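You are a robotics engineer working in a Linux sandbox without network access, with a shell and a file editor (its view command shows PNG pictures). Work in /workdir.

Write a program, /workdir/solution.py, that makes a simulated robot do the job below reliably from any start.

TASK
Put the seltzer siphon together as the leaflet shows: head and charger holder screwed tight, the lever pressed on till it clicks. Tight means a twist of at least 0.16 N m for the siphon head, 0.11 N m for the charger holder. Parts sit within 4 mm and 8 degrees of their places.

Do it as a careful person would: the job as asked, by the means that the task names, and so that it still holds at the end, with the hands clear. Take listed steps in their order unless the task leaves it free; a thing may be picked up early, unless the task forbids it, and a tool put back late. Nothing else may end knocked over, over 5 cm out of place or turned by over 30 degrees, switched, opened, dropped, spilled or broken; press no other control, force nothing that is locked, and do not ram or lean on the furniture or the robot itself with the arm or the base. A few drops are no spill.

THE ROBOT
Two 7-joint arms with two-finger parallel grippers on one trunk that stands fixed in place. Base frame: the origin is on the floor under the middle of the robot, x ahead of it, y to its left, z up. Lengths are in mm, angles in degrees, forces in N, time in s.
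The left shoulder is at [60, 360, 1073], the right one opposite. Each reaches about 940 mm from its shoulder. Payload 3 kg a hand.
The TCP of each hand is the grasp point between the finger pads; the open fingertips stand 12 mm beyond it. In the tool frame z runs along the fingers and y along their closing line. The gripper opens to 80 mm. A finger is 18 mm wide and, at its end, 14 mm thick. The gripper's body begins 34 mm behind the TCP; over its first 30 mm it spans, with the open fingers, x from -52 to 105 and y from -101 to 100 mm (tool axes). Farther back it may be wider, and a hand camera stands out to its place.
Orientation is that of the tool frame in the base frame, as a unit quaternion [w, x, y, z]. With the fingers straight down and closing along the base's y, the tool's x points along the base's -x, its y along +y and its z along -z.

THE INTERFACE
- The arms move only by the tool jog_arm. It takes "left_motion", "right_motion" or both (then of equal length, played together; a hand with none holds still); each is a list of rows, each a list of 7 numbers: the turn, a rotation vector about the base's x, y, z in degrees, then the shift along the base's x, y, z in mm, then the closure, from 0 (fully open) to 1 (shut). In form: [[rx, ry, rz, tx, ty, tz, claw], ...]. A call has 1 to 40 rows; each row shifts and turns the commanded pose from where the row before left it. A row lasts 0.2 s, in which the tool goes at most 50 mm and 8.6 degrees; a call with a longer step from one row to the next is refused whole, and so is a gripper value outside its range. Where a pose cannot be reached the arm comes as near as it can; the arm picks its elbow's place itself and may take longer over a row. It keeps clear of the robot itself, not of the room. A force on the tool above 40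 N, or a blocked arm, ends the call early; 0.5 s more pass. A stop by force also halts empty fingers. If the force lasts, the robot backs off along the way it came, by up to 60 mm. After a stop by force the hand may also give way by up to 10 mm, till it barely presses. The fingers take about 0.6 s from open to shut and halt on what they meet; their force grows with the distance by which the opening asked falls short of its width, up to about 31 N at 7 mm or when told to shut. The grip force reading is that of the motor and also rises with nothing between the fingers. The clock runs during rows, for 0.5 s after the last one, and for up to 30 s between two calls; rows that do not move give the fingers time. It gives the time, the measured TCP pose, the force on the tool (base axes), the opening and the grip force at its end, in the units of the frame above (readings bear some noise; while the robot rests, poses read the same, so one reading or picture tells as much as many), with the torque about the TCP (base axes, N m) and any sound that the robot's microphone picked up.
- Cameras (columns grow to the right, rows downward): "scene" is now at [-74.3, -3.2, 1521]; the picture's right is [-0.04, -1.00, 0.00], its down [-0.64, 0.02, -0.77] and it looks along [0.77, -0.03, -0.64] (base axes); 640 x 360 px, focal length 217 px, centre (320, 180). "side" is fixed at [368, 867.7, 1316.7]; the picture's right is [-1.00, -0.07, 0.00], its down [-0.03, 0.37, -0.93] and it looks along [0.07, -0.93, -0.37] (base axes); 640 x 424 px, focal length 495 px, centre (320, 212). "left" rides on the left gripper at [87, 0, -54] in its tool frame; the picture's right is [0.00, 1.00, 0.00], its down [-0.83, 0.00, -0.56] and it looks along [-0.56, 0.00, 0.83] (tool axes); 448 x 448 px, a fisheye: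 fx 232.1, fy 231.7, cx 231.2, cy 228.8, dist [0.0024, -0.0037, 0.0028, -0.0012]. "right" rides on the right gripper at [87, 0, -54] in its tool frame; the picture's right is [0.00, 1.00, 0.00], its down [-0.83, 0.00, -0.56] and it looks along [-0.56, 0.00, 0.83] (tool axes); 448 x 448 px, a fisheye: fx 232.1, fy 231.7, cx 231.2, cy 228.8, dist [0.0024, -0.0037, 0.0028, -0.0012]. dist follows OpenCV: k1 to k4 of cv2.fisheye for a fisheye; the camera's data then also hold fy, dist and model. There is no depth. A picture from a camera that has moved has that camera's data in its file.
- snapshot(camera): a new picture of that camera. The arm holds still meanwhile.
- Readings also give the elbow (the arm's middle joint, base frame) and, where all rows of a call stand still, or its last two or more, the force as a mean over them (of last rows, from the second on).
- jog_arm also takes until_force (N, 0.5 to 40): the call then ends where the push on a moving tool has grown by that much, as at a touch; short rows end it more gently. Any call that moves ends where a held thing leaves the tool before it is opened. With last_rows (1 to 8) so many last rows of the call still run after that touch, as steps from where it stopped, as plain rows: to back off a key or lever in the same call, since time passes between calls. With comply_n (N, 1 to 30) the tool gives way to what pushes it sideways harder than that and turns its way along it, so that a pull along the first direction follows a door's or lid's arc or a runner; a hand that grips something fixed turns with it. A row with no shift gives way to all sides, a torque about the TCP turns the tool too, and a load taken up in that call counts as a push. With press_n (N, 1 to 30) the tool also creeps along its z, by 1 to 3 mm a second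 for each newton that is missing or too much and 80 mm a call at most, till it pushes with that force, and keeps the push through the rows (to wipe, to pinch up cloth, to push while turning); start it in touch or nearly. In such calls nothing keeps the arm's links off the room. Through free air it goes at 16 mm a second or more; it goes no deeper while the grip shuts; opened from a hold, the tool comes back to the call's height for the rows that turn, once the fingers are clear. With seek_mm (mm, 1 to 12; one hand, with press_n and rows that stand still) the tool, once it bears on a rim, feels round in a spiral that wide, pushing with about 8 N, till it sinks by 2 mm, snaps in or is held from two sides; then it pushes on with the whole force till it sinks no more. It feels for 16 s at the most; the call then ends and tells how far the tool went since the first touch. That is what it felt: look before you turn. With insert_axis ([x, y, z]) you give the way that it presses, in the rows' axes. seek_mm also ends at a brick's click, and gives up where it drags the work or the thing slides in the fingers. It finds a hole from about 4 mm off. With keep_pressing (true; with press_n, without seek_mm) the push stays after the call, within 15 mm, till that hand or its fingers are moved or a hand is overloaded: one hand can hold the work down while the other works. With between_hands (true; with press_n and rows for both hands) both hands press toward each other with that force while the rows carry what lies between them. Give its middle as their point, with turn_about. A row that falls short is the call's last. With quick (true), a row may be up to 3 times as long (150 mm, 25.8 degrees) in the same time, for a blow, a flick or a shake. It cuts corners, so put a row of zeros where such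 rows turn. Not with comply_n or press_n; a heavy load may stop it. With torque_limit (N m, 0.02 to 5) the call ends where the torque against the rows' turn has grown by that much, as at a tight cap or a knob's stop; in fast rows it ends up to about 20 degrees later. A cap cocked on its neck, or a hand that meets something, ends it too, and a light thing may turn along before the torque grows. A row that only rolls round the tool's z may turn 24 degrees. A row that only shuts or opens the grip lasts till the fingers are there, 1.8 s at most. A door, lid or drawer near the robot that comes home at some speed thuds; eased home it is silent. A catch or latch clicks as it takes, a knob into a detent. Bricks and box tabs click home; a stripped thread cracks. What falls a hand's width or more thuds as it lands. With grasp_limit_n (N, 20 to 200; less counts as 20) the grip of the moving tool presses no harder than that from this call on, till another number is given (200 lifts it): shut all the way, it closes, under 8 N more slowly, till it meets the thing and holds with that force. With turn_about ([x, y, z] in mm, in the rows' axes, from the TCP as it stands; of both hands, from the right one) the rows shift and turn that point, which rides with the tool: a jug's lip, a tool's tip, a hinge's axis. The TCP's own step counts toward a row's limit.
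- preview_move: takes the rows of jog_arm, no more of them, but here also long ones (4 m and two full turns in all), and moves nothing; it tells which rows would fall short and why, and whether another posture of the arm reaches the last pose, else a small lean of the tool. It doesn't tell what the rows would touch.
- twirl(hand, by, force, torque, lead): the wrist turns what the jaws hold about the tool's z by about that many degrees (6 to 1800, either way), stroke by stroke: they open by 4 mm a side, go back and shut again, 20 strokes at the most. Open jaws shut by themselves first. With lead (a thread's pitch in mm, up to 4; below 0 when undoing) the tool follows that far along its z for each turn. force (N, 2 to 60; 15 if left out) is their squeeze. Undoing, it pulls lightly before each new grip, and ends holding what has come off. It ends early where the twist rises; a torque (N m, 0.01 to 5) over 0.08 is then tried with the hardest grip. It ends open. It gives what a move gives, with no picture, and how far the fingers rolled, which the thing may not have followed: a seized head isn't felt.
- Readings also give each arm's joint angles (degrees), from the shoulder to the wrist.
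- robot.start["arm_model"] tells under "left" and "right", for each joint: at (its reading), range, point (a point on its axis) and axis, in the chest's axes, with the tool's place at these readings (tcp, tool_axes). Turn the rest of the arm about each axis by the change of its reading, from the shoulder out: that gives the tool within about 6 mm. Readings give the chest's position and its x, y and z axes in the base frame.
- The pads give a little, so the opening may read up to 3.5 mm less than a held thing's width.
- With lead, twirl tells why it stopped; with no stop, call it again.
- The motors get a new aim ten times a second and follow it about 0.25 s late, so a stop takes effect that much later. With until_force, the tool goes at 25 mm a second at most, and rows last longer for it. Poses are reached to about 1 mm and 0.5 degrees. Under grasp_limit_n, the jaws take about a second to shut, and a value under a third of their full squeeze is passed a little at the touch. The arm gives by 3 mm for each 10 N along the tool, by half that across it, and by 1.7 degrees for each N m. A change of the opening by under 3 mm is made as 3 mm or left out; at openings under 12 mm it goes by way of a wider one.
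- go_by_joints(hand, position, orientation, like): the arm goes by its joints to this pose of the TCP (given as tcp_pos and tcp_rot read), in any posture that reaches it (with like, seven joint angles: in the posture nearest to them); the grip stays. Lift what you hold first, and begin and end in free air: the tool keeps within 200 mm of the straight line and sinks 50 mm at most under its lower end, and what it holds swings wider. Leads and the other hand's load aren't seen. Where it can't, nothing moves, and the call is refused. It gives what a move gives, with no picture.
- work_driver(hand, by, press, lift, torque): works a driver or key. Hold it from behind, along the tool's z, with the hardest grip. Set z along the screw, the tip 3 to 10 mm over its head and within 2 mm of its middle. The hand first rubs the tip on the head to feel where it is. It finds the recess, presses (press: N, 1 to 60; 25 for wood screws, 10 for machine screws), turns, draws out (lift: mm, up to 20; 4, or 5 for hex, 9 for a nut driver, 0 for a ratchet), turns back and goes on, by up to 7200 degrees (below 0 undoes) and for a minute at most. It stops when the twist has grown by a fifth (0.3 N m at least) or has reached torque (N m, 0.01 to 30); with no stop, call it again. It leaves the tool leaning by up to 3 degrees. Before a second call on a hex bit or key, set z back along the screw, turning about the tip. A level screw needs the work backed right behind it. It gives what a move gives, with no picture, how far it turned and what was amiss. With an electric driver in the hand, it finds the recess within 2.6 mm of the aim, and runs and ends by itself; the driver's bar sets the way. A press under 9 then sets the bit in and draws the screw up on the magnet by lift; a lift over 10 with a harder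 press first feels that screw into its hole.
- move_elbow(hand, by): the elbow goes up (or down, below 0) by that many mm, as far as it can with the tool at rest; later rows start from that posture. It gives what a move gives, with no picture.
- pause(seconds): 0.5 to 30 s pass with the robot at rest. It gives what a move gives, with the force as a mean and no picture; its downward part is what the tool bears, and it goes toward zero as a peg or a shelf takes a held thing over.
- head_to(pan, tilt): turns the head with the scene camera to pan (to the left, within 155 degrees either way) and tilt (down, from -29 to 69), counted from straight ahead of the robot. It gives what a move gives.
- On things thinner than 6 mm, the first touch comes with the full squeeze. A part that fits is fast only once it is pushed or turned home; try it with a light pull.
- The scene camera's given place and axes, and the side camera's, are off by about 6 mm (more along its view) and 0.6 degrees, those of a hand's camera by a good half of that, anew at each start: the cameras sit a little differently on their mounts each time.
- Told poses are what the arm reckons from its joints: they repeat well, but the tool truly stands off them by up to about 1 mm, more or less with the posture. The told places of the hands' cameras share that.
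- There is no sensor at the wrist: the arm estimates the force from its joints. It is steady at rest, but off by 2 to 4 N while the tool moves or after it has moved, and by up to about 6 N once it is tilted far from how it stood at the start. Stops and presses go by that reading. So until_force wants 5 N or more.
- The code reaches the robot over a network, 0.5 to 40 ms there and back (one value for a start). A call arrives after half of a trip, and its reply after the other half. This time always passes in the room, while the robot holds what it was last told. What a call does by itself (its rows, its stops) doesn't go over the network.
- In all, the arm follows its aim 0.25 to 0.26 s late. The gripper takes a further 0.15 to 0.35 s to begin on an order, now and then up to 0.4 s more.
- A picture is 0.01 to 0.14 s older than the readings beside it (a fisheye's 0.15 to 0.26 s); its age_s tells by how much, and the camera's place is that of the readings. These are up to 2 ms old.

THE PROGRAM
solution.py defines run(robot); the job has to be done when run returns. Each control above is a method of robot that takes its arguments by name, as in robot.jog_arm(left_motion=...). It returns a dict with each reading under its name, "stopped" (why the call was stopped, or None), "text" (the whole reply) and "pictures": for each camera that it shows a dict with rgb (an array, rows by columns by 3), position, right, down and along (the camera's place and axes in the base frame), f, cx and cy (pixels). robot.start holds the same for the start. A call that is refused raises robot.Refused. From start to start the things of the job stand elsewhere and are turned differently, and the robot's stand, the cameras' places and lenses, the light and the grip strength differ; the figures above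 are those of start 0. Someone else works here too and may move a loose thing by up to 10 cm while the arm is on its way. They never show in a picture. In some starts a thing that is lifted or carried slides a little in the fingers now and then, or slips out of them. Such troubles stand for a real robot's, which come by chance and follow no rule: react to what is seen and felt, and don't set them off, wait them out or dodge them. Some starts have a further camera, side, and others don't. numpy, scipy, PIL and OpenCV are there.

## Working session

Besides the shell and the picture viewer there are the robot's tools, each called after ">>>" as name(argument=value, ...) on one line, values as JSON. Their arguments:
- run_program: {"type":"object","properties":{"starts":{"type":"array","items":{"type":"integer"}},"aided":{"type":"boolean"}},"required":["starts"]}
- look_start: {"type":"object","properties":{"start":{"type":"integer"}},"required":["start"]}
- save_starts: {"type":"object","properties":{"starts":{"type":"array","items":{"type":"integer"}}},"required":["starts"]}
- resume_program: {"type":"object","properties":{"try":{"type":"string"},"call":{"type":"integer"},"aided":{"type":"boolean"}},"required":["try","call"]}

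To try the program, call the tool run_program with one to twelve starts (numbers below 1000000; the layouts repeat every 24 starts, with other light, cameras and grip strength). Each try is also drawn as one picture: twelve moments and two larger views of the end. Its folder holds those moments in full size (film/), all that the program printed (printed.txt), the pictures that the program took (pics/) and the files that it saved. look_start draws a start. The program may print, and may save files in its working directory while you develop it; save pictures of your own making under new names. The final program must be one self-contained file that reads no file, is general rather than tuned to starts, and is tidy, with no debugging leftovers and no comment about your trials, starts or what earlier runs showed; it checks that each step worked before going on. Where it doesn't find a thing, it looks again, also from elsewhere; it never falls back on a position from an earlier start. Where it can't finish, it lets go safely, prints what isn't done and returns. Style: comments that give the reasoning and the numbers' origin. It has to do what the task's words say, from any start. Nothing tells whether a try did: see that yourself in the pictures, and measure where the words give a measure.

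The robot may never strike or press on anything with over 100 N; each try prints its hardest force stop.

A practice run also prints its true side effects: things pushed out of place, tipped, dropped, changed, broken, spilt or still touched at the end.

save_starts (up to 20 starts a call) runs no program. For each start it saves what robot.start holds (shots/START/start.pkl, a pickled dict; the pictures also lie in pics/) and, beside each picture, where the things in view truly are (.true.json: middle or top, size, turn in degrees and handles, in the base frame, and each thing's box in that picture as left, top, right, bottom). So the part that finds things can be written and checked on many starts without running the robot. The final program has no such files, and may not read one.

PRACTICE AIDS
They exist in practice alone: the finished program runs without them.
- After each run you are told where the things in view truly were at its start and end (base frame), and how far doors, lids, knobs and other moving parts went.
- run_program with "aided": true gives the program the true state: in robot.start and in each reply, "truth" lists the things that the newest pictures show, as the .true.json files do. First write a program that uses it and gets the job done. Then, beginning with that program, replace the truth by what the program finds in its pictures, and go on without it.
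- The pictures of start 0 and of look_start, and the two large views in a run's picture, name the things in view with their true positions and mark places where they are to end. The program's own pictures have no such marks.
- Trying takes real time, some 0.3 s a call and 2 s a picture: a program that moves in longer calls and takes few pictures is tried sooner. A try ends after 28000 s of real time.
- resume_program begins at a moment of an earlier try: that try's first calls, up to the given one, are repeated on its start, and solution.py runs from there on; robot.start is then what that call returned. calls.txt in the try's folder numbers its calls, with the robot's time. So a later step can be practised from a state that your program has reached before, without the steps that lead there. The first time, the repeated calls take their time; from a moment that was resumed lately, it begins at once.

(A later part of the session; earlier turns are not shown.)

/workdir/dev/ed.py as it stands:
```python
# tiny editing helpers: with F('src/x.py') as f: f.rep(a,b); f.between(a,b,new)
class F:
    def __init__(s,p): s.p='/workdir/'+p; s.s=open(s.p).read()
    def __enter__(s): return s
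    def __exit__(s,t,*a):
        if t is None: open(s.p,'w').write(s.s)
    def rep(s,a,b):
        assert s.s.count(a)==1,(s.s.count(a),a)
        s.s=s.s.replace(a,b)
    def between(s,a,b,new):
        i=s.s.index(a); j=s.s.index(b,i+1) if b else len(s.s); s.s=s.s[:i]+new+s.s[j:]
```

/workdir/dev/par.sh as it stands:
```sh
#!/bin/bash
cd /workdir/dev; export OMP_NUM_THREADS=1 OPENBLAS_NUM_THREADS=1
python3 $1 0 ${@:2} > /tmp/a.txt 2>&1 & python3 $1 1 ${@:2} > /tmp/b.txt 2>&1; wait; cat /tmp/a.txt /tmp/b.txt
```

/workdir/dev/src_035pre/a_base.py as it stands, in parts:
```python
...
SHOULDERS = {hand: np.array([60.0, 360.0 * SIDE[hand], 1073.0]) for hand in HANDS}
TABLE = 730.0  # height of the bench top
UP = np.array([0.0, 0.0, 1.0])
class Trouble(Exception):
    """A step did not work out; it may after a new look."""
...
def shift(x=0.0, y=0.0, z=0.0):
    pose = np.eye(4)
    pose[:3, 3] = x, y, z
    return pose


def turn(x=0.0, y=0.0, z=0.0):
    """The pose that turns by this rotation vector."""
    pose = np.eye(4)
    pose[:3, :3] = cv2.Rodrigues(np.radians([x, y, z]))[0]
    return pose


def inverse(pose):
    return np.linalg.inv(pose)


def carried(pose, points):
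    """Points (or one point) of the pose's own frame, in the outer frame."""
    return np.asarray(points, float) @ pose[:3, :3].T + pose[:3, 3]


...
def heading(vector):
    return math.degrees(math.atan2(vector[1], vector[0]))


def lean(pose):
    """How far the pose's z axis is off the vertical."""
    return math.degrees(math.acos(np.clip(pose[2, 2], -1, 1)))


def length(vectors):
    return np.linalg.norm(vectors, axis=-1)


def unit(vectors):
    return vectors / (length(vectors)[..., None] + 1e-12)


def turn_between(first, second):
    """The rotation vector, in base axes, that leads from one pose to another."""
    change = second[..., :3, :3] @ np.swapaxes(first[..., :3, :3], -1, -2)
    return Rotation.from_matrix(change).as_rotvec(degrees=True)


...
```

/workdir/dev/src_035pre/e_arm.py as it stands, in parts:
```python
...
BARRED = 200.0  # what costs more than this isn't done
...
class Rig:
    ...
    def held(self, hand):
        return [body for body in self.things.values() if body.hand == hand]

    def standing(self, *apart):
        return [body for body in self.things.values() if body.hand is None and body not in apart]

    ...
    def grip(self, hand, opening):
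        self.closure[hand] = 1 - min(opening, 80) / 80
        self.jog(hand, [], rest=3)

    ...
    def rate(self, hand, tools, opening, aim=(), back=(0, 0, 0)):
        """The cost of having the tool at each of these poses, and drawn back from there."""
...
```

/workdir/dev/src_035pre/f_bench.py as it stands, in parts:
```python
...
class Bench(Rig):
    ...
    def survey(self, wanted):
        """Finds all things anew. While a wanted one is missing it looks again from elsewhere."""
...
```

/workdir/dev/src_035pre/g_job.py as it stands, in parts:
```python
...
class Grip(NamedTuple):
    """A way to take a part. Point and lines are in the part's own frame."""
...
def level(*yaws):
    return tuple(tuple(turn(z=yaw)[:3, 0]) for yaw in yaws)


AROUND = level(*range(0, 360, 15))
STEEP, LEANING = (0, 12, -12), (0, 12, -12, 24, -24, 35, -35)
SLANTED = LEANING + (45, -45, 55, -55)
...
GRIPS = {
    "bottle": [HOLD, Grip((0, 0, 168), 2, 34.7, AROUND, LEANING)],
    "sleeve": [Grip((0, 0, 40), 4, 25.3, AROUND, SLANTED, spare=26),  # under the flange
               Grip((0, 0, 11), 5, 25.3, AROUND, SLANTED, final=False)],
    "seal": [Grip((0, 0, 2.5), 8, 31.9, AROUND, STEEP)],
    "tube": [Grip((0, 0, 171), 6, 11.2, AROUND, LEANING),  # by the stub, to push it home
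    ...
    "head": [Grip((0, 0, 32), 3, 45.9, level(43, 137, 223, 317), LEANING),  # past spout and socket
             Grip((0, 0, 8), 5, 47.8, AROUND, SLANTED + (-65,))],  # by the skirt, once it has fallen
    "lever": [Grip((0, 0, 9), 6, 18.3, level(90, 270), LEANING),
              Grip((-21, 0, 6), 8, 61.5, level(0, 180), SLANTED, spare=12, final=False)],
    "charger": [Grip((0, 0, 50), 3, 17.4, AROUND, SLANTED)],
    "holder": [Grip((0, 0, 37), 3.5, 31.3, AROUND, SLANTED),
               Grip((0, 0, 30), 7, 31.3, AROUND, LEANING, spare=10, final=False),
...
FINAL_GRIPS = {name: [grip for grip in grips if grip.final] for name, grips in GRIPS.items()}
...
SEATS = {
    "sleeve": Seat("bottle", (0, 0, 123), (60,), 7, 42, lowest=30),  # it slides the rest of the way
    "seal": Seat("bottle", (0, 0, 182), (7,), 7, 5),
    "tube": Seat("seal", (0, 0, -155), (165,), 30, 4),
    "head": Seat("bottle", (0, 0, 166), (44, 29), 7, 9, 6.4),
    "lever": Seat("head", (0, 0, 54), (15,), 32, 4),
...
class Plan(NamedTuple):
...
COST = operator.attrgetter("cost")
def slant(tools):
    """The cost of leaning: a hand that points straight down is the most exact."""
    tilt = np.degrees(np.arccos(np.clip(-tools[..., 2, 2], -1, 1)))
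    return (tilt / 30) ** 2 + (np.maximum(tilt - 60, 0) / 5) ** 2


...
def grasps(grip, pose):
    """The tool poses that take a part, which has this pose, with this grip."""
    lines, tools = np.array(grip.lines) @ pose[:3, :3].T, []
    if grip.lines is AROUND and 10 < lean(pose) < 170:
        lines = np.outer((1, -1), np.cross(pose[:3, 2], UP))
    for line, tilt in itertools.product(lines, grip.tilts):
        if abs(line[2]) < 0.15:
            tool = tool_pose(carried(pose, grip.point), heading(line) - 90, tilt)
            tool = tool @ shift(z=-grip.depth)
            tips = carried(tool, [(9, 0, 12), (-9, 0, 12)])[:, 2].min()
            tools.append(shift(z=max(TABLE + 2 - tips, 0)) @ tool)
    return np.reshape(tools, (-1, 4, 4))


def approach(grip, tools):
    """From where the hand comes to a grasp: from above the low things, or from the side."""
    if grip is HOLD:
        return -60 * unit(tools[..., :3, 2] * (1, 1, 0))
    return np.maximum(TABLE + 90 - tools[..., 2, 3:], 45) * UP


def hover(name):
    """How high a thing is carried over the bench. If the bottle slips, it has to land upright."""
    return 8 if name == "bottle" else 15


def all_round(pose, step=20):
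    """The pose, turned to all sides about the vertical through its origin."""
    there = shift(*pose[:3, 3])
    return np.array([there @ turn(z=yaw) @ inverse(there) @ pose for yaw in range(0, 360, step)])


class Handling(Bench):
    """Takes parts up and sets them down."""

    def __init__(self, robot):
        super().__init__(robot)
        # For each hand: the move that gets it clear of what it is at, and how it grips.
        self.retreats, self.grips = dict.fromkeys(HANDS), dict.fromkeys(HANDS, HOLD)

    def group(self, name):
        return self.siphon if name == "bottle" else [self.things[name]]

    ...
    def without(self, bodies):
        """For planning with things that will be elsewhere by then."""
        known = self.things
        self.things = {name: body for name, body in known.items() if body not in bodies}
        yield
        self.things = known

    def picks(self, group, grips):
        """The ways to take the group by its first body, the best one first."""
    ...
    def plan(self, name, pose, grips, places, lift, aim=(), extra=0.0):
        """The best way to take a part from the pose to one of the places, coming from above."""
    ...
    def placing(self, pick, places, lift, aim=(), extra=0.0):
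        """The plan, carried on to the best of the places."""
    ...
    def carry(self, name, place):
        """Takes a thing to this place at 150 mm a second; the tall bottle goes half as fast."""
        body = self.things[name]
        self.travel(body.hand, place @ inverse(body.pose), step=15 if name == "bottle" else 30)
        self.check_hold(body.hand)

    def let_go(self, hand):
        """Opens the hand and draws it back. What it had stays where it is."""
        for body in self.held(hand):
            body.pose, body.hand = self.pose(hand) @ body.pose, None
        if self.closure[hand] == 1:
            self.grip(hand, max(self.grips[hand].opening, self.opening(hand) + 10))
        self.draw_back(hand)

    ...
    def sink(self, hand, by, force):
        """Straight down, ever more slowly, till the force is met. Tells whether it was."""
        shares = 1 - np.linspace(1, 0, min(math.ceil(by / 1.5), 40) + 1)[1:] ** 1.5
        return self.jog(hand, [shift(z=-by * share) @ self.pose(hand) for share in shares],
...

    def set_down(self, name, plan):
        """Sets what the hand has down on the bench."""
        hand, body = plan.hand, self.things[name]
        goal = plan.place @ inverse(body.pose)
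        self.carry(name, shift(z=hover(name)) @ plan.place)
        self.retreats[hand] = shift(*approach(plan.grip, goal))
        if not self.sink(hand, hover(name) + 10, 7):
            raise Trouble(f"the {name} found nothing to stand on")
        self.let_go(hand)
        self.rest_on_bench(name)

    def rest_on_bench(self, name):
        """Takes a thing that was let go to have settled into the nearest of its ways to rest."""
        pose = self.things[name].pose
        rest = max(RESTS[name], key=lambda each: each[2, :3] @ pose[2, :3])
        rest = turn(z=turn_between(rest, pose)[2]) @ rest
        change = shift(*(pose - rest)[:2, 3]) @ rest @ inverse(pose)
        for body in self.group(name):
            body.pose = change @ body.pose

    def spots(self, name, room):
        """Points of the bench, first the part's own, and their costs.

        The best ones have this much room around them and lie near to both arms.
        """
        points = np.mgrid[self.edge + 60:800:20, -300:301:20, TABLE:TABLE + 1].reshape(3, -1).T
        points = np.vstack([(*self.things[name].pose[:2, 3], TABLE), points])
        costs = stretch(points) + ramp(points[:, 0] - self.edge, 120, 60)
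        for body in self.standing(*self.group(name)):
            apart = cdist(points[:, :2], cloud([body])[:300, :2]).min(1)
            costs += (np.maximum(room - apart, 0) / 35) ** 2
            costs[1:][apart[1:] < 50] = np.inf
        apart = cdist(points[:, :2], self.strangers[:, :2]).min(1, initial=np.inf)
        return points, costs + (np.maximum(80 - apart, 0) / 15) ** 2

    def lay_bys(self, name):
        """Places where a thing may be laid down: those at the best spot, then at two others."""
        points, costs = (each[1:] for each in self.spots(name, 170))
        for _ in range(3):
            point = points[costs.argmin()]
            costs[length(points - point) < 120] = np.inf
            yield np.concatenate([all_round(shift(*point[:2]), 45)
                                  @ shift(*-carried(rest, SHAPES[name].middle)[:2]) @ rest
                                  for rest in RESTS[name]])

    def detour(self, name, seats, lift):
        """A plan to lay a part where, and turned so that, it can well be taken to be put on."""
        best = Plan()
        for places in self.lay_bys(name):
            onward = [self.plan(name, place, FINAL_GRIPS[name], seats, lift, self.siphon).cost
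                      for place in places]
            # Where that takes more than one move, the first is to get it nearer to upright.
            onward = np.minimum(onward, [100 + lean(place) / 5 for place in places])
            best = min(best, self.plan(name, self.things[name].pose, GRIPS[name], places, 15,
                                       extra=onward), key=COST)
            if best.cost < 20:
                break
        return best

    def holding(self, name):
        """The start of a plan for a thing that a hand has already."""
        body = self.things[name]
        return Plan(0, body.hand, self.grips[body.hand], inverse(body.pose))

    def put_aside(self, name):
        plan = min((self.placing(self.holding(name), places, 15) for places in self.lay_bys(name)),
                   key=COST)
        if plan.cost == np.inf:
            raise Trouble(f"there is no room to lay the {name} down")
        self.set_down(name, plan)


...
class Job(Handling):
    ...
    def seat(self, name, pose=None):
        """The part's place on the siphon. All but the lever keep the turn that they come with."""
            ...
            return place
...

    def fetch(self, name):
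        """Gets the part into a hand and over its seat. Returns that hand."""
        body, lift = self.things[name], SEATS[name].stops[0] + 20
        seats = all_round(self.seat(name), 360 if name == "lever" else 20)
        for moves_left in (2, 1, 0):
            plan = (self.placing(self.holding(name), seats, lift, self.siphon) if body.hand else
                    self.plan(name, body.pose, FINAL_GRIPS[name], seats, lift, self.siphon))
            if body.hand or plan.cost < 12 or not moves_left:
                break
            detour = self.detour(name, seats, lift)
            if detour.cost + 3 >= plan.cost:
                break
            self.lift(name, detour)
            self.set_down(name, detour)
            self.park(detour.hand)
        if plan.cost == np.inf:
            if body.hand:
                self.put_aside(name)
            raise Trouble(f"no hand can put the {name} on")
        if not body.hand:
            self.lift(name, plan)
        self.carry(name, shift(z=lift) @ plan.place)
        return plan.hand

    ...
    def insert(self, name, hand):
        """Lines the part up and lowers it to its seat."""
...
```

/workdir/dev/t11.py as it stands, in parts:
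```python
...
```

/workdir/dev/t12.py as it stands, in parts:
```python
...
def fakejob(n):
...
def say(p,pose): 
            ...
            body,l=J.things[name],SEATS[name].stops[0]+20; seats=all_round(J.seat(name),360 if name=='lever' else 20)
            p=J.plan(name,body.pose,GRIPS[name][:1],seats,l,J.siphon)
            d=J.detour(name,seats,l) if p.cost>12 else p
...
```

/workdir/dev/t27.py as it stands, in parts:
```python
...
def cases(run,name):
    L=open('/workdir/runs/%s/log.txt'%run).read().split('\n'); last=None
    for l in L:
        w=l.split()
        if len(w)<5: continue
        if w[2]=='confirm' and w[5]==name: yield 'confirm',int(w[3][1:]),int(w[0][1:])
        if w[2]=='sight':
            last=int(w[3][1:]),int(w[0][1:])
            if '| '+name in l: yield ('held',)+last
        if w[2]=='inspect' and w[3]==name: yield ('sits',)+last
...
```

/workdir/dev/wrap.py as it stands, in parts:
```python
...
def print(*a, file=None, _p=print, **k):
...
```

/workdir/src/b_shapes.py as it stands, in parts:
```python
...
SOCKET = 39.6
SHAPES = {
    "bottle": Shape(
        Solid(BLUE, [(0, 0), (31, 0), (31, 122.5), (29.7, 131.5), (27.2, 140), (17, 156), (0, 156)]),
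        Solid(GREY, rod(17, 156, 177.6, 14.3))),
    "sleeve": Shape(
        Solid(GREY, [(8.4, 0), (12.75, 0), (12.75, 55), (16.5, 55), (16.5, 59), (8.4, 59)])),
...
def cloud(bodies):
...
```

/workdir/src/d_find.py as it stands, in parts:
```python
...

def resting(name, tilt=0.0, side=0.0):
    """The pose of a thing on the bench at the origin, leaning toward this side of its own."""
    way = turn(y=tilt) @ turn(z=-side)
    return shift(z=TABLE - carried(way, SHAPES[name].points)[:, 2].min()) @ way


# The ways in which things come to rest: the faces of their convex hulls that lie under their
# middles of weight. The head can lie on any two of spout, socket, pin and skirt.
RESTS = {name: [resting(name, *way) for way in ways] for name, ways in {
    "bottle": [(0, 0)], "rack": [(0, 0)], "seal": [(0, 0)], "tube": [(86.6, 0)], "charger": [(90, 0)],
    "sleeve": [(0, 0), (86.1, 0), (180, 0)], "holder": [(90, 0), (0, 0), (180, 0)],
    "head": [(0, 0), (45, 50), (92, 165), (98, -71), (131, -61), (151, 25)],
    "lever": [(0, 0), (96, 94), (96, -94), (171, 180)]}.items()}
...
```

```bash
cd /workdir/dev; sed -i 's/GRIPS\[name\]\[:1\]/FINAL_GRIPS[name]/g' t12.py; time ./par.sh t12.py
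```

```text
0 14s [bottle r30/0->[650.  80.]] sle l2/24 sea r0/0 tub l0/12 hea r1/12 hold['r19'] lev r1/0 cha l2/24 INF [holder r12/24->[ 670. -140.]] hol r6/35 hold['r17']
2 5s sle l2/24 sea l0/12 tub l1/24 hea r1/12 hold['l20'] lev r3/24 cha r0/0 hol r6/35 hold['l17']
4 6s [bottle r19/0->[585. 140.]] sle l2/24 sea l0/12 tub l1/12 hea r1/12 hold['r20'] lev r1/0 cha r0/0 hol r6/45 hold['l18']
6 5s [bottle r31/12->[634. 180.]] sle l2/24 sea r0/12 tub l0/12 hea r1/12 hold['r19'] lev l2/24 cha l0/0 hol r8/24 hold['r17']
8 12s [bottle r30/0->[649. -40.]] sle l2/12 sea l2/12 tub r0/12 hea r0/0 hold['r19'] lev r2/24 cha l1/12 INF [holder r11/24->[649. 208.]] hol l8/24 hold['l19']
10 4s [bottle r28/0->[643. 100.]] sle l3/35 sea r1/12 tub l3/35 hea r1/0 hold['l20'] lev r4/35 cha r1/12 hol r6/45 hold['l17']
12 14s sle l2/24 sea l0/0 tub l1/12 hea r1/12 hold['l20'] lev r1/0 cha l1/12 r23/12 [holder r7/12->[612.  92.]] hol l6/45 hold['r17']
14 12s [bottle r26/0->[ 621. -160.]] sle l2/12 sea l0/0 tub l1/12 hea r1/12 hold['l19'] lev r3/24 cha l1/24 l21/12 [holder l6/0->[601.  80.]] hol l6/35 hold['r20']
16 4s [bottle r26/0->[725.  40.]] sle l2/12 sea l0/12 tub l0/0 hea r1/12 hold['r19'] lev r2/0 cha l0/0 hol r6/45 hold['l18']
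18 12s [bottle l23/0->[650.  40.]] sle l2/24 sea l0/12 tub l1/12 hea r1/0 hold['l19'] lev r0/0 cha r3/24 r87/12 [holder r8/24->[ 622. -140.]] hol r6/35 hold['l17']
20 5s [bottle l19/0->[650.  60.]] sle l2/24 sea r1/12 tub l1/0 hea r1/12 hold['l20'] lev r2/0 cha r1/0 hol r9/24 hold['l18']
22 13s [bottle l21/12->[627. 100.]] sle l2/24 sea r0/0 tub l2/24 hea r1/0 hold['r20'] lev r1/0 cha r1/0 r48/0 [holder r7/0->[ 599. -100.]] hol r6/35 hold['l18']
1 8s [bottle r23/12->[607. 140.]] sle l2/24 sea r0/12 tub l0/12 hea r1/12 hold['r20'] INF [lever r2/24->[ 586. -120.]] lev l0/0 cha r1/0 hol r8/24 hold['l19']
3 4s sle l2/24 sea r0/0 tub l1/12 hea r0/0 hold['r19'] lev r1/0 cha r1/24 hol r6/45 hold['r17']
5 4s sle l2/24 sea l0/12 tub l1/12 hea r1/12 hold['r20'] lev l5/12 cha r2/24 hol r6/35 hold['l17']
7 20s [bottle l21/12->[ 620. -100.]] sle l2/24 sea r1/12 tub l0/12 hea r1/12 hold['l20'] lev r2/0 cha l0/12 r84/12 [holder r6/12->[600. 160.]] hol l6/35 hold['l17']
9 5s [bottle l24/0->[613. 160.]] sle l2/24 sea r0/0 tub l2/24 hea r0/0 hold['r19'] lev r4/0 cha l0/12 hol r6/45 hold['r17']
11 5s [bottle r16/0->[649.   0.]] sle l2/12 sea l0/0 tub r1/12 hea r1/0 hold['l19'] lev r0/0 cha r1/0 hol r6/35 hold['l17']
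13 14s [bottle r25/0->[ 616. -120.]] sle l2/12 sea l0/0 tub l1/0 hea r1/0 hold['l20'] lev l5/12 cha l0/0 r50/0 [holder r6/0->[616. 120.]] hol r6/35 hold['r17']
15 4s [bottle r24/0->[605.   0.]] sle l2/24 sea l0/12 tub l1/12 hea r1/0 hold['r19'] lev r6/35 cha r2/12 hol l7/35 hold['l17']
17 4s [bottle r23/12->[650. -60.]] sle l2/24 sea r1/12 tub r1/12 hea r1/12 hold['l19'] lev r3/12 cha l1/12 hol r6/35 hold['l17']
19 13s [bottle l23/12->[595. 120.]] sle l2/24 sea l0/12 tub l0/12 hea r1/0 hold['r19'] lev r1/0 cha r0/0 INF [holder r8/24->[595. -72.]] hol r6/35 hold['r17']
21 16s [bottle l36/12->[708. -80.]] sle l2/12 sea r0/12 tub l1/12 hea r1/12 hold['r19'] INF [lever l4/24->[607.  80.]] lev r0/0 cha l1/24 r49/0 [holder r6/12->[648.  60.]] hol r6/35 hold['l17']
23 5s [bottle r35/12->[645. 180.]] sle l2/12 sea r0/12 tub l1/0 hea r1/12 hold['r20'] lev l2/0 cha l0/12 hol r6/35 hold['r21']
real	1m52.871s
user	3m38.935s
sys	0m0.340s
```

```bash
cd /workdir/dev; cat > t29.py <<'EOF'
# offline planning for fallen parts
from t12 import *
rng=np.random.default_rng(1)
todo=[(name,n) for name in SEATS for n in range(len(RESTS[name])) if (not sys.argv[2:] or name in sys.argv[2:])]
for name,n in todo[int(sys.argv[1])::2]:
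  rest=RESTS[name][n]; res=[]; t=time.time()
  for trial in range(3):
    J=fakejob([3,5,12][trial]); out=[]
    for p in SEATS:
        if p==name: break
        J.things[p].pose=J.seat(p); J.built.append(p)
    body=J.things[name]
    while True:
        body.pose=shift(rng.uniform(590,820),rng.uniform(-300,130))@turn(z=rng.uniform(0,360))@rest
        if cdist(cloud([body])[:200,:2],cloud(J.standing(body))[::3,:2]).min()>35: break
    l=SEATS[name].stops[0]+20; seats=all_round(J.seat(name),360 if name=='lever' else 20)
    for left in (2,1,0):
        p=J.plan(name,body.pose,FINAL_GRIPS[name],seats,l,J.siphon)
        if p.cost<12 or not left: break
        d=J.detour(name,seats,l)
        if d.cost+3>=p.cost: break
        out.append('%s g%d->%.0f'%(say(d,body.pose),GRIPS[name].index(d.grip),lean(d.place))); body.pose=d.place
    out.append(say(p,body.pose)+('' if p.grip is None else ' g%d put/%s'%(GRIPS[name].index(p.grip),say(p,p.place).split('/')[1])))
    res.append(', '.join(out))
  print(name,'%.0f'%lean(rest),'%ds'%(time.time()-t),' | '.join(res),flush=True)
EOF
time timeout 570 ./par.sh t29.py
```

```text
real	9m30.004s
user	6m32.307s
sys	0m0.288s
```

```bash
cat /tmp/a.txt /tmp/b.txt; pkill -f t29.py
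```

```text
sleeve 0 1s l1/12 g0 put/12 | r1/12 g0 put/12 | r1/0 g0 put/0
sleeve 180 128s l136/0 g1->180, l136/0 g1->180, INF | r136/0 g1->180, r136/0 g1->180, INF | l136/0 g1->180, l137/0 g1->180, INF
tube 87 1s r6/45 g1 put/42 | r6/35 g0 put/52 | r6/45 g1 put/42
head 45 44s INF | r2/24 g0 put/21 | l3/0 g0 put/45
head 98 219s r49/45 g1->151, r43/65 g1 put/86 | r49/45 g1->151, r43/65 g1 put/86 | l53/24 g1->151, l43/65 g1 put/86
sleeve 86 9s r5/35 g0 put/51 | r5/35 g0 put/51 | l9/24 g1->86, l5/35 g0 put/51
seal 0 0s r1/0 g0 put/0 | r1/12 g0 put/12 | r4/12 g0 put/12
head 0 1s r1/12 g0 put/12 | r1/12 g0 put/12 | r1/12 g0 put/12
head 92 109s r92/12 g1 put/104 | r92/12 g1 put/104 | INF
head 131 226s l50/24 g1->151, r43/65 g1 put/86 | r46/24 g1->151, r43/65 g1 put/86 | l46/24 g1->151, l43/65 g1 put/86
lever 0 0s r1/0 g0 put/0 | r2/12 g0 put/12 | r8/35 g0 put/35
lever 96 35s r119/0 g1->96, r119/0 g1->96, INF | r119/0 g1->96, r119/0 g1->96, INF | l120/0 g1->96, l119/0 g1->96, INF
charger 90 10s r6/12 g0->90, r6/35 g0 put/55 | r6/35 g0 put/55 | INF
holder 0 1s r0/0 g0 put/0 | l1/12 g0 put/12 | r0/0 g0 put/0
```

```bash
cd /workdir/runs; grep -H "PRINT" 029*/log.txt 030*/log.txt 034*/log.txt | grep -v together | sed 's/_start/s/; s/\/log.txt//; s/PRINT//' | cut -c1-150
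```

```text
029s0:c312 t542  holder: the bottle isn't where it was
029s0:c358 t638  holder: the bottle isn't where it was
029s0:c404 t734  holder: the bottle isn't where it was
029s3:c103 t161  tube: the tube doesn't sit in its place
029s5:c144 t244  head: no free way for the left hand
029s7:c140 t232  head: the bottle isn't where it was
030s10:c154 t266  Traceback (most recent call last):
030s11:c160 t268  Traceback (most recent call last):
030s13:c155 t275  Traceback (most recent call last):
030s14:c31 t68  bottle: the left hand didn't arrive: stopped in row 4 (left hand): the held thing left the tool; the commanded pose is now the measure
030s14:c98 t198  bottle: the bottle is nowhere to be seen
030s14:c162 t325  bottle: the bottle is nowhere to be seen
030s14:c225 t450  bottle: the bottle is nowhere to be seen
030s14:c289 t576  bottle: the bottle is nowhere to be seen
030s14:c289 t576  Not done: stand the body in the clear; put the sleeve in; lay the seal on; push the riser tube in; set the head on; screw the head t
030s15:c94 t171  tube: the left hand didn't arrive: stopped in row 15 (left hand): the held thing left the tool; the commanded pose is now the measure
030s15:c126 t230  tube: the fingers didn't close on the tube as they should
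030s15:c157 t288  tube: the fingers didn't close on the tube as they should
030s15:c189 t346  tube: the fingers didn't close on the tube as they should
030s15:c222 t406  tube: the fingers didn't close on the tube as they should
030s15:c225 t413  Not done: push the riser tube in; set the head on; screw the head tight; press the lever on; put the charger in; set the holder on; 
030s16:c157 t255  Traceback (most recent call last):
030s17:c153 t270  Traceback (most recent call last):
030s18:c45 t94  sleeve: the fingers didn't close on the sleeve as they should
030s18:c238 t356  Traceback (most recent call last):
030s19:c165 t276  Traceback (most recent call last):
030s20:c154 t264  Traceback (most recent call last):
030s21:c158 t276  Traceback (most recent call last):
030s9:c154 t268  Traceback (most recent call last):
034s105:c106 t210  tube: no free way for the left hand
034s105:c178 t360  tube: the tube is nowhere to be seen
034s105:c357 t720  lever: the right hand didn't arrive: stopped in row 11 (right hand): the held thing left the tool; the commanded pose is now the me
034s106:c113 t224  tube: the tube doesn't sit in its place
034s106:c143 t284  tube: the fingers didn't close on the tube as they should
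034s106:c175 t347  tube: the fingers didn't close on the tube as they should
034s106:c207 t409  tube: the fingers didn't close on the tube as they should
034s106:c239 t472  tube: the fingers didn't close on the tube as they should
034s106:c242 t478  Not done: push the riser tube in; set the head on; screw the head tight; press the lever on; put the charger in; set the holder on;
034s109:c231 t457  lever: the lever doesn't sit in its place
034s109:c255 t504  lever: no hand can put the lever on
034s109:c277 t560  lever: no hand can put the lever on
034s109:c299 t612  lever: no hand can put the lever on
034s109:c321 t665  lever: no hand can put the lever on
034s109:c321 t665  Not done: press the lever on; put the charger in; set the holder on; screw the holder tight; see that all sits in its place
034s110:c125 t249  head: the right hand didn't arrive: stopped in row 4 (right hand): the held thing left the tool; the commanded pose is now the meas
034s110:c158 t319  head: the right hand didn't arrive: stopped in row 7 (right hand): the held thing left the tool; the commanded pose is now the meas
034s110:c172 t358  head: the part has slipped out of the fingers
034s110:c199 t419  head: the head isn't where it was
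034s110:c223 t468  head: the head isn't where it was
034s110:c224 t471  Not done: set the head on; screw the head tight; press the lever on; put the charger in; set the holder on; screw the holder tight;
034s111:c124 t244  head: the right hand didn't arrive: stopped in row 21 (right hand): the held thing left the tool; the commanded pose is now the mea
034s111:c138 t283  head: the part has slipped out of the fingers
034s111:c184 t381  head: no hand can put the head on
034s111:c227 t484  head: no hand can put the head on
034s111:c270 t586  head: no hand can put the head on
034s111:c270 t586  Not done: set the head on; screw the head tight; press the lever on; put the charger in; set the holder on; screw the holder tight;
034s114:c70 t148  seal: the left hand didn't arrive: stopped in row 37 (left hand): the held thing left the tool; the commanded pose is now the measur
034s114:c141 t288  seal: the seal is nowhere to be seen
034s114:c211 t432  seal: the seal is nowhere to be seen
034s114:c281 t574  seal: the seal is nowhere to be seen
034s114:c351 t716  seal: the seal is nowhere to be seen
034s114:c353 t723  Not done: lay the seal on; push the riser tube in; set the head on; screw the head tight; press the lever on; put the charger in; s
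034s115:c109 t212  tube: no free way for the left hand
034s115:c138 t270  tube: no free way for the left hand
034s115:c166 t325  tube: no free way for the left hand
034s115:c195 t382  tube: no free way for the left hand
034s115:c224 t440  tube: no free way for the left hand
034s115:c227 t447  Not done: push the riser tube in; set the head on; screw the head tight; press the lever on; put the charger in; set the holder on;
034s116:c200 t401  lever: the lever isn't where it was
034s117:c110 t215  tube: no free way for the left hand
034s117:c180 t358  tube: the tube is nowhere to be seen
034s117:c225 t450  tube: no hand can put the tube on
034s117:c413 t867  lever: the right hand didn't arrive: stopped in row 8 (right hand): the held thing left the tool; the commanded pose is now the mea
```

```bash
cd /workdir/runs; for s in 110 111; do grep -n "head" 034_start$s/log.txt | sed -n '2,16p' | cut -c1-200; done; python3 - <<'EOF'
import re
for s,cs in ((110,[122,123,124,125,155,156,157,158,169,170,171,172]),(111,[121,122,123,124,135,136,137,138])):
    for l in open('/workdir/runs/034_start%d/reads.txt'%s):
        c=int(l.split()[0])
        if c in cs: print(s,c,re.findall(r'time ([\d.]+)',l),re.findall(r'right_tcp_pos (\[[^\]]*\])',l),re.findall(r'right_contact_force (\[[^\]]*\])',l),re.findall(r'right_opening ([-\d.]+)',l),re.findall(r'right_grip_force ([-\d.]+)',l),re.findall(r'heard.*',l))
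EOF
grep -h "slid" 029*/log.txt 030*/log.txt 034*/log.txt | python3 -c "
import sys,re,numpy as np
last=None
for l in sys.stdin:
    v=np.array(re.findall(r'slid \[([^\]]*)\]',l)[0].split(),float); n=l.split('|')[1].split()[0]
    if abs(v).max()>4 and (last is None or last[0]!=n or abs(last[1]-v).max()>3): print(n,v); last=(n,v)
"
```

```text
34:c118 t240  confirm k26 r head err[ 0.7 -2.1 -1. ] dyaw -0.1 [0.86]
35:c121 t244  confirm k27 r head err[ 0.6 -3.1 -1. ] dyaw -1.4 [0.88]
36:c123 t246 take head right cost 0.4 at [ 777.  -143.6  763.8  -62.3    0.    -0. ] op 46.0 39.5
38:c125 t249 PRINT head: the right hand didn't arrive: stopped in row 4 (right hand): the held thing left the tool; the commanded pose is now the measured one
39:c149 t297 survey k35 missing [] edge 538.0 strangers 22955 bottle err[-0.7 -0.5 -0.2]; rack@[811.6 240.6 730. ]; seal err[-1.  -0.9  0.5]; peg@[777.5 105.3 730. ]; tube err[-1.   0.1 -0.2]; sleeve 
40:c151 t310  confirm k36 r head err[ 2.1 -0.9 -1. ] dyaw -0.7 [0.74]
41:c154 t314  confirm k37 r head err[ 0.7 -0.5 -1. ] dyaw -0.2 [0.78]
42:c156 t316 take head right cost 0.6 at [ 782.4 -150.5  764.5   41.     0.2    0.3] op 46.0 39.7
44:c158 t319 PRINT head: the right hand didn't arrive: stopped in row 7 (right hand): the held thing left the tool; the commanded pose is now the measured one
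45:c171 t349 survey k41 missing [] edge 538.0 strangers 8711 bottle err[-1.4 -1.9 -0.2]; rack@[811.6 240.  730. ]; seal err[-1.7 -2.2  0.5]; peg@[777.5 105.3 730. ]; tube err[-1.7 -1.2 -0.2]; sleeve e
46:c172 t358 PRINT head: the part has slipped out of the fingers
47:c197 t406 survey k49 missing [] edge 538.0 strangers 22258 bottle err[-0.9 -0.5 -0.2]; rack@[811.6 240.5 730. ]; seal err[-1.2 -0.9  0.5]; peg@[777.5 105.3 730. ]; tube err[-1.2  0.1 -0.2]; sleeve 
48:c199 t419  confirm k50 r head err[-2.5 27.4 13. ] dyaw 166.7 lean 0.0/151 [0.06]
49:c199 t419 take head right cost 7.5 at [ 698.5 -278.8  819.9  131.4    0.2   12.3] op 67.8 0.0
50:c199 t419 PRINT head: the head isn't where it was
34:c117 t232  confirm k26 r head err[-0.4 -1.2 -1. ] dyaw -0.3 [0.87]
35:c120 t236  confirm k27 r head err[-0.8 -1.2 -1. ] dyaw -0.5 [0.84]
36:c122 t238 take head right cost 0.4 at [ 687.6 -332.4  763.6  -76.6    0.3    0.1] op 46.1 43.9
38:c124 t244 PRINT head: the right hand didn't arrive: stopped in row 21 (right hand): the held thing left the tool; the commanded pose is now the measured one
39:c136 t271 survey k31 missing [] edge 538.0 strangers 9053 bottle err[-1.   1.2 -0.2]; rack@[810.9 213.9 730. ]; seal err[-1.9  0.8  0.5]; peg@[687.8 120.6 730. ]; tube err[-2.9  0.8 -0.2]; sleeve e
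40:c138 t283 PRINT head: the part has slipped out of the fingers
41:c184 t381 survey k47 missing [] edge 534.0 strangers 16818 bottle err[-0.3  2.1 -0.2]; rack@[810.5 213.7 730. ]; seal err[-1.1  1.7  0.5]; peg@[687.8 120.6 730. ]; tube err[-2.1  1.7 -0.2]; sleeve 
42:c184 t381 PRINT head: no hand can put the head on
43:c227 t484 survey k63 missing [] edge 534.0 strangers 16687 bottle err[-0.2  1.9 -0.2]; rack@[810.4 213.6 730. ]; seal err[-1.   1.5  0.5]; peg@[687.8 120.6 730. ]; tube err[-2.   1.5 -0.2]; sleeve 
44:c227 t484 PRINT head: no hand can put the head on
45:c270 t586 survey k79 missing [] edge 534.0 strangers 16784 bottle err[-0.3  2.  -0.2]; rack@[810.4 213.7 730. ]; seal err[-1.1  1.7  0.5]; peg@[687.8 120.6 730. ]; tube err[-2.1  1.7 -0.2]; sleeve 
46:c270 t586 PRINT head: no hand can put the head on
47:c270 t586 PRINT Not done: set the head on; screw the head tight; press the lever on; put the charger in; set the holder on; screw the holder tight; see that all sits in its place
48:c270 t586 final {'bottle': ([615.0, 2.0, 819.0], -111.0, 0), 'sleeve': ([616.0, 1.0, 882.0], -82.0, 0), 'seal': ([616.0, 2.0, 914.0], -167.0, 0), 'tube': ([617.0, 2.0, 846.0], 46.0, 0), 'charger': 
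110 122 ['244.6'] ['[776.1, -142.4, 763.6]'] ['[-0.9, 1.2, 1.5]'] ['68.0'] ['0.0'] []
110 123 ['246.2'] ['[776.1, -142.4, 763.6]'] ['[-0.9, 1.2, 1.5]'] ['46.0'] ['39.5'] []
110 124 ['247.1'] ['[776.5, -142.6, 778.5]'] ['[0.5, 1.6, -0.2]'] ['46.0'] ['40.4'] []
110 125 ['248.8'] ['[776.2, -142.4, 821.1]'] ['[-0.8, 1.2, -0.7]'] ['0.0'] ['26.9'] []
110 155 ['314.4'] ['[781.6, -149.9, 764.2]'] ['[-2.3, 1.3, 1.1]'] ['68.0'] ['0.0'] []
110 156 ['315.9'] ['[781.7, -149.5, 764.3]'] ['[-2.8, -1.8, 2.6]'] ['46.0'] ['39.7'] []
110 157 ['316.8'] ['[781.5, -149.2, 778.3]'] ['[-0.7, -0.8, 0.3]'] ['46.0'] ['40.1'] []
110 158 ['319.1'] ['[781.9, -149.7, 859.7]'] ['[-0.6, 1.1, 0.5]'] ['35.9'] ['0.0'] []
110 170 ['347.7'] ['[501.2, -397.5, 1090.2]'] ['[-2.4, 0.8, -0.8]'] ['0.0'] ['27.3'] []
110 171 ['349.1'] ['[501.0, -397.3, 1090.3]'] ['[-1.8, 0.8, -0.4]'] ['0.0'] ['27.4'] []
110 172 ['358.3'] ['[596.1, -144.1, 993.1]'] ['[-1.9, 0.5, 1.2]'] ['0.0'] ['26.8'] []
111 121 ['236.6'] ['[689.3, -332.0, 763.9]'] ['[-0.3, 0.7, -1.3]'] ['68.0'] ['0.1'] []
111 122 ['238.2'] ['[689.0, -332.3, 763.7]'] ['[1.2, 0.9, -2.0]'] ['46.1'] ['43.9'] []
111 123 ['239.1'] ['[689.1, -332.4, 778.2]'] ['[0.4, 0.7, -2.7]'] ['46.0'] ['43.7'] []
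111 124 ['244.2'] ['[683.0, -303.2, 994.7]'] ['[0.1, 1.3, -1.1]'] ['19.3'] ['0.1'] ['heard thud']
111 135 ['269.7'] ['[501.4, -400.8, 1090.5]'] ['[0.2, 0.6, -0.6]'] ['0.0'] ['34.2'] []
111 136 ['271.1'] ['[501.5, -400.8, 1090.4]'] ['[0.3, 1.8, -2.4]'] ['0.0'] ['34.1'] []
111 137 ['282.4'] ['[621.6, -20.1, 998.1]'] ['[0.5, -0.6, -1.3]'] ['0.0'] ['34.2'] []
111 138 ['283.4'] ['[614.7, 2.1, 994.8]'] ['[-0.7, 0.5, -2.2]'] ['0.0'] ['34.1'] []
holder [ 4.2  0.3  2.7  0.1 -5.2  0.4]
lever [-0.   0.1 -1.3  0.   1.7 -6.1]
seal [ 5.8 -0.6 -3.9  0.1 -0.3  1.6]
tube [-1.1 -5.  -4.2 -2.4 -0.3 -0.7]
head [-0.5 -0.3  2.6 -4.2 -1.9 -1.6]
head [ -2.6  -3.2 -13.1  -1.5   1.    1.6]
charger [ -0.3   0.1 -13.5  -0.3  -0.1   0. ]
head [-3.6 -4.1  0.6 -7.   6.6  1.4]
head [-0.6 -1.2  1.8 -4.1  2.8  1. ]
sleeve [-6.2 -6.4  0.  -0.1 -0.   0.3]
```

```bash
cd /workdir/dev; cat > /tmp/e.py <<'EOF'
import sys; sys.path.insert(0,'/workdir/dev')
from ed import F
with F('src/g_job.py') as f:
    f.rep('''    "charger": [Grip((0, 0, 50), 3, 17.4, AROUND, SLANTED)],
''','''    "charger": [Grip((0, 0, 50), 3, 17.4, AROUND, SLANTED),
                Grip((0, 0, 33), 6, 17.4, AROUND, LEANING, spare=12, final=False)],
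''')
    f.between('''    def set_down(self, name, plan):''','''    def spots(self''','''    def set_down(self, name, plan):
        """Sets what the hand has down on the bench."""
        hand, body = plan.hand, self.things[name]
        goal = plan.place @ inverse(body.pose)
        self.carry(name, shift(z=hover(name)) @ plan.place)
        self.retreats[hand] = shift(*approach(plan.grip, goal))
        if not self.sink(hand, hover(name) + 10, 7):
            raise Trouble(f"the {name} found nothing to stand on")
        self.let_go(hand)
        if self.rest_on_bench(name) > TIPPING / 2 and name in self.survey([name]):
            raise Trouble(f"the {name} has rolled away")

    def rest_on_bench(self, name):
        """Takes a thing to have settled into the nearest of its ways to rest. Returns by how much."""
        pose = self.things[name].pose
        rest = max(RESTS[name], key=lambda each: each[2, :3] @ pose[2, :3])
        rest = turn(z=turn_between(rest, pose)[2]) @ rest
        change = shift(*(pose - rest)[:2, 3]) @ rest @ inverse(pose)
        for body in self.group(name):
            body.pose = change @ body.pose
        return lean(change)

''')
    f.between('''    def lay_bys(self, name):''','''    def holding(self''','''    def lay_bys(self, name):
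        """The best spot to lay a thing down and two others, each turned to all sides."""
        points, costs = (each[1:] for each in self.spots(name, 170))
        for _ in range(3):
            point = points[costs.argmin()]
            costs[length(points - point) < 120] = np.inf
            yield all_round(shift(*point[:2]), 45)

    def detour(self, name, seats, lift):
        """A plan to lay a part where, and turned so that, it can well be taken to be put on."""
        pose, best = self.things[name].pose, Plan()
        for spot in self.lay_bys(name):
            places, costs = [], []
            for rest in RESTS[name]:
                # Where that takes more than one move, the first is to get it nearer to upright.
                onward = np.full(len(spot), 30 + lean(rest) / 5)
                if lean(rest) < 91:
                    onward = np.minimum(onward, [
                        self.plan(name, place, FINAL_GRIPS[name], seats, lift, self.siphon).cost
                        for place in spot @ rest])
                places += [*spot @ rest, *spot @ tipped(name, rest, pose)]
                costs += [*onward, *onward + 6]
            best = min(best, self.plan(name, pose, GRIPS[name], np.array(places), 15, extra=costs),
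                       key=COST)
            if best.cost < 20:
                break
        return best

''')
    f.rep('''        plan = min((self.placing(self.holding(name), places, 15) for places in self.lay_bys(name)),
                   key=COST)
''','''        plan = min((self.placing(self.holding(name), spot @ rest, 15)
                    for spot in self.lay_bys(name) for rest in RESTS[name]), key=COST)
''')
    f.between('''        body, lift = self.things[name], SEATS[name].stops[0] + 20''','''            plan = (self.placing''','''        lift = SEATS[name].stops[0] + 20
        for moves_left in (3, 2, 1, 0):
            body, seats = self.things[name], all_round(self.seat(name), 360 if name == "lever" else 20)
''')
    f.rep('''class Handling(Bench):''','''TIPPING = 28.0  # from this lean, a part falls back into a way to rest


def tipped(name, rest, pose):
    """A way to rest, tipped toward the pose. Let go like that, the part ends the turn by itself."""
    axis = unit(np.cross(rest[:3, :3] @ pose[2, :3], UP))
    return grounded(name, turn(*TIPPING * axis) @ rest)


class Handling(Bench):''')
with F('src/d_find.py') as f:
    f.between('''def resting(name''','''# The ways in which things come''','''def grounded(name, pose):
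    """The pose, shifted so that the thing touches the bench and has its middle over the origin."""
    shape = SHAPES[name]
    return shift(*-carried(pose, shape.middle)[:2], TABLE - carried(pose, shape.points)[:, 2].min()) @ pose


def resting(name, tilt=0.0, side=0.0):
    """The pose of a thing on the bench that leans toward this side of its own."""
    return grounded(name, turn(y=tilt) @ turn(z=-side))


''')
EOF
python3 /tmp/e.py; grep -n "rest_on_bench\|lay_bys" ../src/*.py
```

```text
../src/g_job.py:276:        if self.rest_on_bench(name) > TIPPING / 2 and name in self.survey([name]):
../src/g_job.py:279:    def rest_on_bench(self, name):
../src/g_job.py:304:    def lay_bys(self, name):
../src/g_job.py:315:        for spot in self.lay_bys(name):
../src/g_job.py:339:                    for spot in self.lay_bys(name) for rest in RESTS[name]), key=COST)
../src/g_job.py:643:                    self.rest_on_bench("bottle")
```

```bash
cd /workdir/dev; cat > /tmp/e.py <<'EOF'
import sys; sys.path.insert(0,'/workdir/dev')
from ed import F
with F('src/g_job.py') as f:
    f.between('''        with self.without(group):
            for pick in self.picks(there, grips):''','''    def close_on''','''        # Where any turn of the part's axis will do, grasps that differ by such a turn end alike.
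        telling = 2 if len(places) > 1 and max(map(lean, places)) < 1 else slice(3)
        with self.without(group):
            for pick in self.picks(there, grips):
                kind = (pick.hand, pick.grip, *pick.grasp[telling, :3].round(2).flat)
                if kind not in tried and not self.held(pick.hand):
                    tried.add(kind)
                    best = min(best, self.placing(pick, places, lift, aim, extra, best.cost), key=COST)
        return best

    def placing(self, pick, places, lift, aim=(), extra=0.0, to_beat=np.inf):
        """The plan, carried on to the best of the places."""
        tools = places @ pick.grasp
        # With its camera toward its own shoulder the wrist has the most room to turn.
        outward = unit((tools[:, :3, 3] - SHOULDERS[pick.hand]) * (1, 1, 0))
        costs = pick.cost + extra + slant(tools) + (1 + (tools[:, :3, 0] * outward).sum(1)) / 2
        costs[(costs >= min(to_beat, BARRED)) | (abs(tools[:, 2, 1]) > 0.5)] = np.inf
        open_ = np.isfinite(costs)
        costs[open_] += self.rate(pick.hand, tools[open_], pick.grip.opening, aim, lift * UP)
        return pick._replace(cost=costs.min(), place=places[costs.argmin()])

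''')
EOF
python3 /tmp/e.py; python3 - <<'EOF'
s=open('/workdir/dev/t29.py').read()
s=s.replace("for left in (2,1,0)","for left in (3,2,1,0)").replace("body.pose=d.place","body.pose=d.place; J.rest_on_bench(name)")
open('/workdir/dev/t29.py','w').write(s)
EOF
time timeout 570 ./par.sh t29.py || (cat /tmp/a.txt /tmp/b.txt; pkill -f t29.py)
```

```text
sleeve 0 0s l1/12 g0 put/12 | r1/12 g0 put/12 | r1/0 g0 put/0
sleeve 180 16s r15/24 g1->114, r5/35 g0 put/51 | r15/35 g1->114, r6/35 g0 put/51 | l14/35 g1->114, r5/35 g0 put/51
tube 87 3s r7/35 g0 put/52 | r6/0 g0->87, l6/45 g1 put/42 | l10/0 g2->87, r6/45 g1 put/42
head 45 0s r2/24 g0 put/21 | r2/24 g0 put/21 | l6/12 g0 put/57
head 98 95s r50/12 g1->98, r50/12 g1->98, r50/12 g1->98, r116/12 g1 put/110 | r50/12 g1->98, r50/12 g1->98, r50/12 g1->98, l118/12 g1 put/110 | r52/24 g1->98, l50/12 g1->98, l50/12 g1->98, l116/12 g1 put/110
head 151 23s r13/35 g1->73, l2/24 g0 put/21 | r13/45 g1->73, r2/24 g0 put/21 | l61/0 g1->151, l14/45 g1->73, l2/24 g0 put/21
lever 96 7s r11/24 g1->28, r0/0 g0 put/0 | l12/45 g1->28, l1/12 g0 put/12 | l50/12 g1->96, l50/0 g1->96, l50/0 g1->96, INF
lever 171 17s r64/0 g0->171, r64/0 g0->171, r64/0 g0->171, INF | r64/0 g0->171, r64/0 g0->171, r64/0 g0->171, INF | r68/12 g0->171, r64/0 g0->171, r64/0 g0->171, INF
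holder 90 8s r6/35 g0 put/55 | r6/12 g3->90, r6/35 g0 put/55 | l7/12 g3->90, l6/45 g0 put/45
holder 180 15s r13/45 g2->90, r6/35 g0 put/55 | r15/35 g2->118, r6/35 g0 put/55 | r14/45 g2->90, l6/35 g0 put/55
sleeve 86 0s r7/35 g0 put/51 | r5/35 g0 put/51 | l7/24 g0 put/62
seal 0 0s r1/0 g0 put/0 | r1/12 g0 put/12 | r4/12 g0 put/12
head 0 0s r1/12 g0 put/12 | r1/12 g0 put/12 | r1/12 g0 put/12
head 92 73s r50/12 g1->92, r50/12 g1->92, r50/12 g1->92, r92/12 g1 put/104 | r50/12 g1->92, r50/12 g1->92, r50/12 g1->92, r93/12 g1 put/104 | INF
head 131 97s l51/12 g1->98, l50/12 g1->98, l50/12 g1->98, l116/12 g1 put/110 | r51/12 g1->98, r50/12 g1->98, r50/12 g1->98, l118/12 g1 put/110 | l53/0 g1->98, l50/12 g1->98, l50/12 g1->98, r116/12 g1 put/110
lever 0 0s r1/0 g0 put/0 | r2/12 g0 put/12 | l1/12 g1->0, l0/0 g0 put/0
lever 96 7s r49/0 g1->96, r49/0 g1->96, r49/0 g1->96, INF | r12/24 g1->28, l1/12 g0 put/12 | INF
charger 90 0s r9/24 g0 put/66 | r9/24 g0 put/66 | l11/24 g0 put/66
holder 0 0s l0/0 g0 put/0 | l1/12 g0 put/12 | r2/24 g0 put/24
real	3m9.251s
user	6m9.777s
sys	0m0.503s
```

```bash
cd /workdir/dev; cat > /tmp/e.py <<'EOF'
import sys; sys.path.insert(0,'/workdir/dev')
from ed import F
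with F('src/g_job.py') as f:
    f.rep('''             Grip((0, 0, 8), 5, 47.8, AROUND, SLANTED + (-65,))],  # by the skirt, once it has fallen
''','''             Grip((0, 0, 8), 5, 47.8, AROUND, SLANTED, final=False),
             Grip((0, SOCKET, 34), 3, 23.8, level(0, 180), SLANTED, final=False),
             Grip((38, 0, 37), 4, 8.2, level(90, 270), SLANTED, final=False)],
''')
    f.between('''    for line, tilt in itertools.product(lines, grip.tilts):''','''    return np.reshape(tools''','''    tips = [(x, side * (grip.opening / 2 + 12), 12) for x in (9, -9) for side in (1, -1)]
    for line, tilt in itertools.product(lines, grip.tilts):
        slope = math.degrees(math.atan2(line[2], length(line[:2])))
        if abs(slope) < 22:
            tool = (shift(*carried(pose, grip.point)) @ turn(z=heading(line) - 90) @ turn(x=slope)
                    @ turn(y=180 - tilt) @ shift(z=-grip.depth))
            tools.append(shift(z=max(TABLE + 2 - carried(tool, tips)[:, 2].min(), 0)) @ tool)
''')
    f.rep('''                # Where that takes more than one move, the first is to get it nearer to upright.
                onward = np.full(len(spot), 30 + lean(rest) / 5)
''','''                # Where that takes more than one move, the first is to get it nearer to upright,
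                # or else to turn another side of it toward the hands.
                onward = 36 + lean(rest) / 5 - length(turn_between(pose, spot @ rest)) / 30
''')
EOF
python3 /tmp/e.py; time timeout 570 ./par.sh t29.py head lever || (cat /tmp/a.txt /tmp/b.txt; pkill -f t29.py)
```

```text
head 0 0s r1/0 g0 put/0 | r1/12 g0 put/12 | l2/24 g0 put/24
head 92 6s r7/47 g3->0, r1/0 g0 put/0 | r8/38 g3->0, r1/12 g0 put/12 | r11/19 g3->28, r1/12 g0 put/12
head 131 11s r28/40 g2->28, l0/0 g0 put/0 | r18/49 g2->28, r1/12 g0 put/12 | r18/49 g2->28, r0/0 g0 put/0
lever 0 0s r0/0 g0 put/0 | r6/12 g0 put/12 | r7/35 g0 put/35
lever 96 6s INF | l53/13 g1->96, l12/45 g1->28, l1/12 g0 put/12 | r11/45 g1->28, l0/0 g0 put/0
head 45 0s r2/24 g0 put/21 | r2/12 g0 put/33 | l3/35 g0 put/10
head 98 11s r8/48 g2->0, l0/0 g0 put/0 | r8/48 g2->0, r1/12 g0 put/12 | l52/22 g2->98, r11/39 g2->28, l1/0 g0 put/0
head 151 7s r13/35 g1->73, l2/24 g0 put/21 | r13/45 g1->73, r2/24 g0 put/21 | r16/35 g1->73, l2/24 g0 put/21
lever 96 2s r11/45 g1->28, r0/0 g0 put/0 | r11/45 g1->28, l0/12 g0 put/12 | l15/24 g1->28, l0/0 g0 put/0
lever 171 12s r61/46 g1->124, r51/4 g1->96, l10/45 g1->28, r0/0 g0 put/0 | l58/55 g1->96, r12/24 g1->28, l1/12 g0 put/12 | l58/55 g1->96, r11/45 g1->28, l0/0 g0 put/0
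real	0m34.961s
user	1m0.095s
sys	0m0.158s
```

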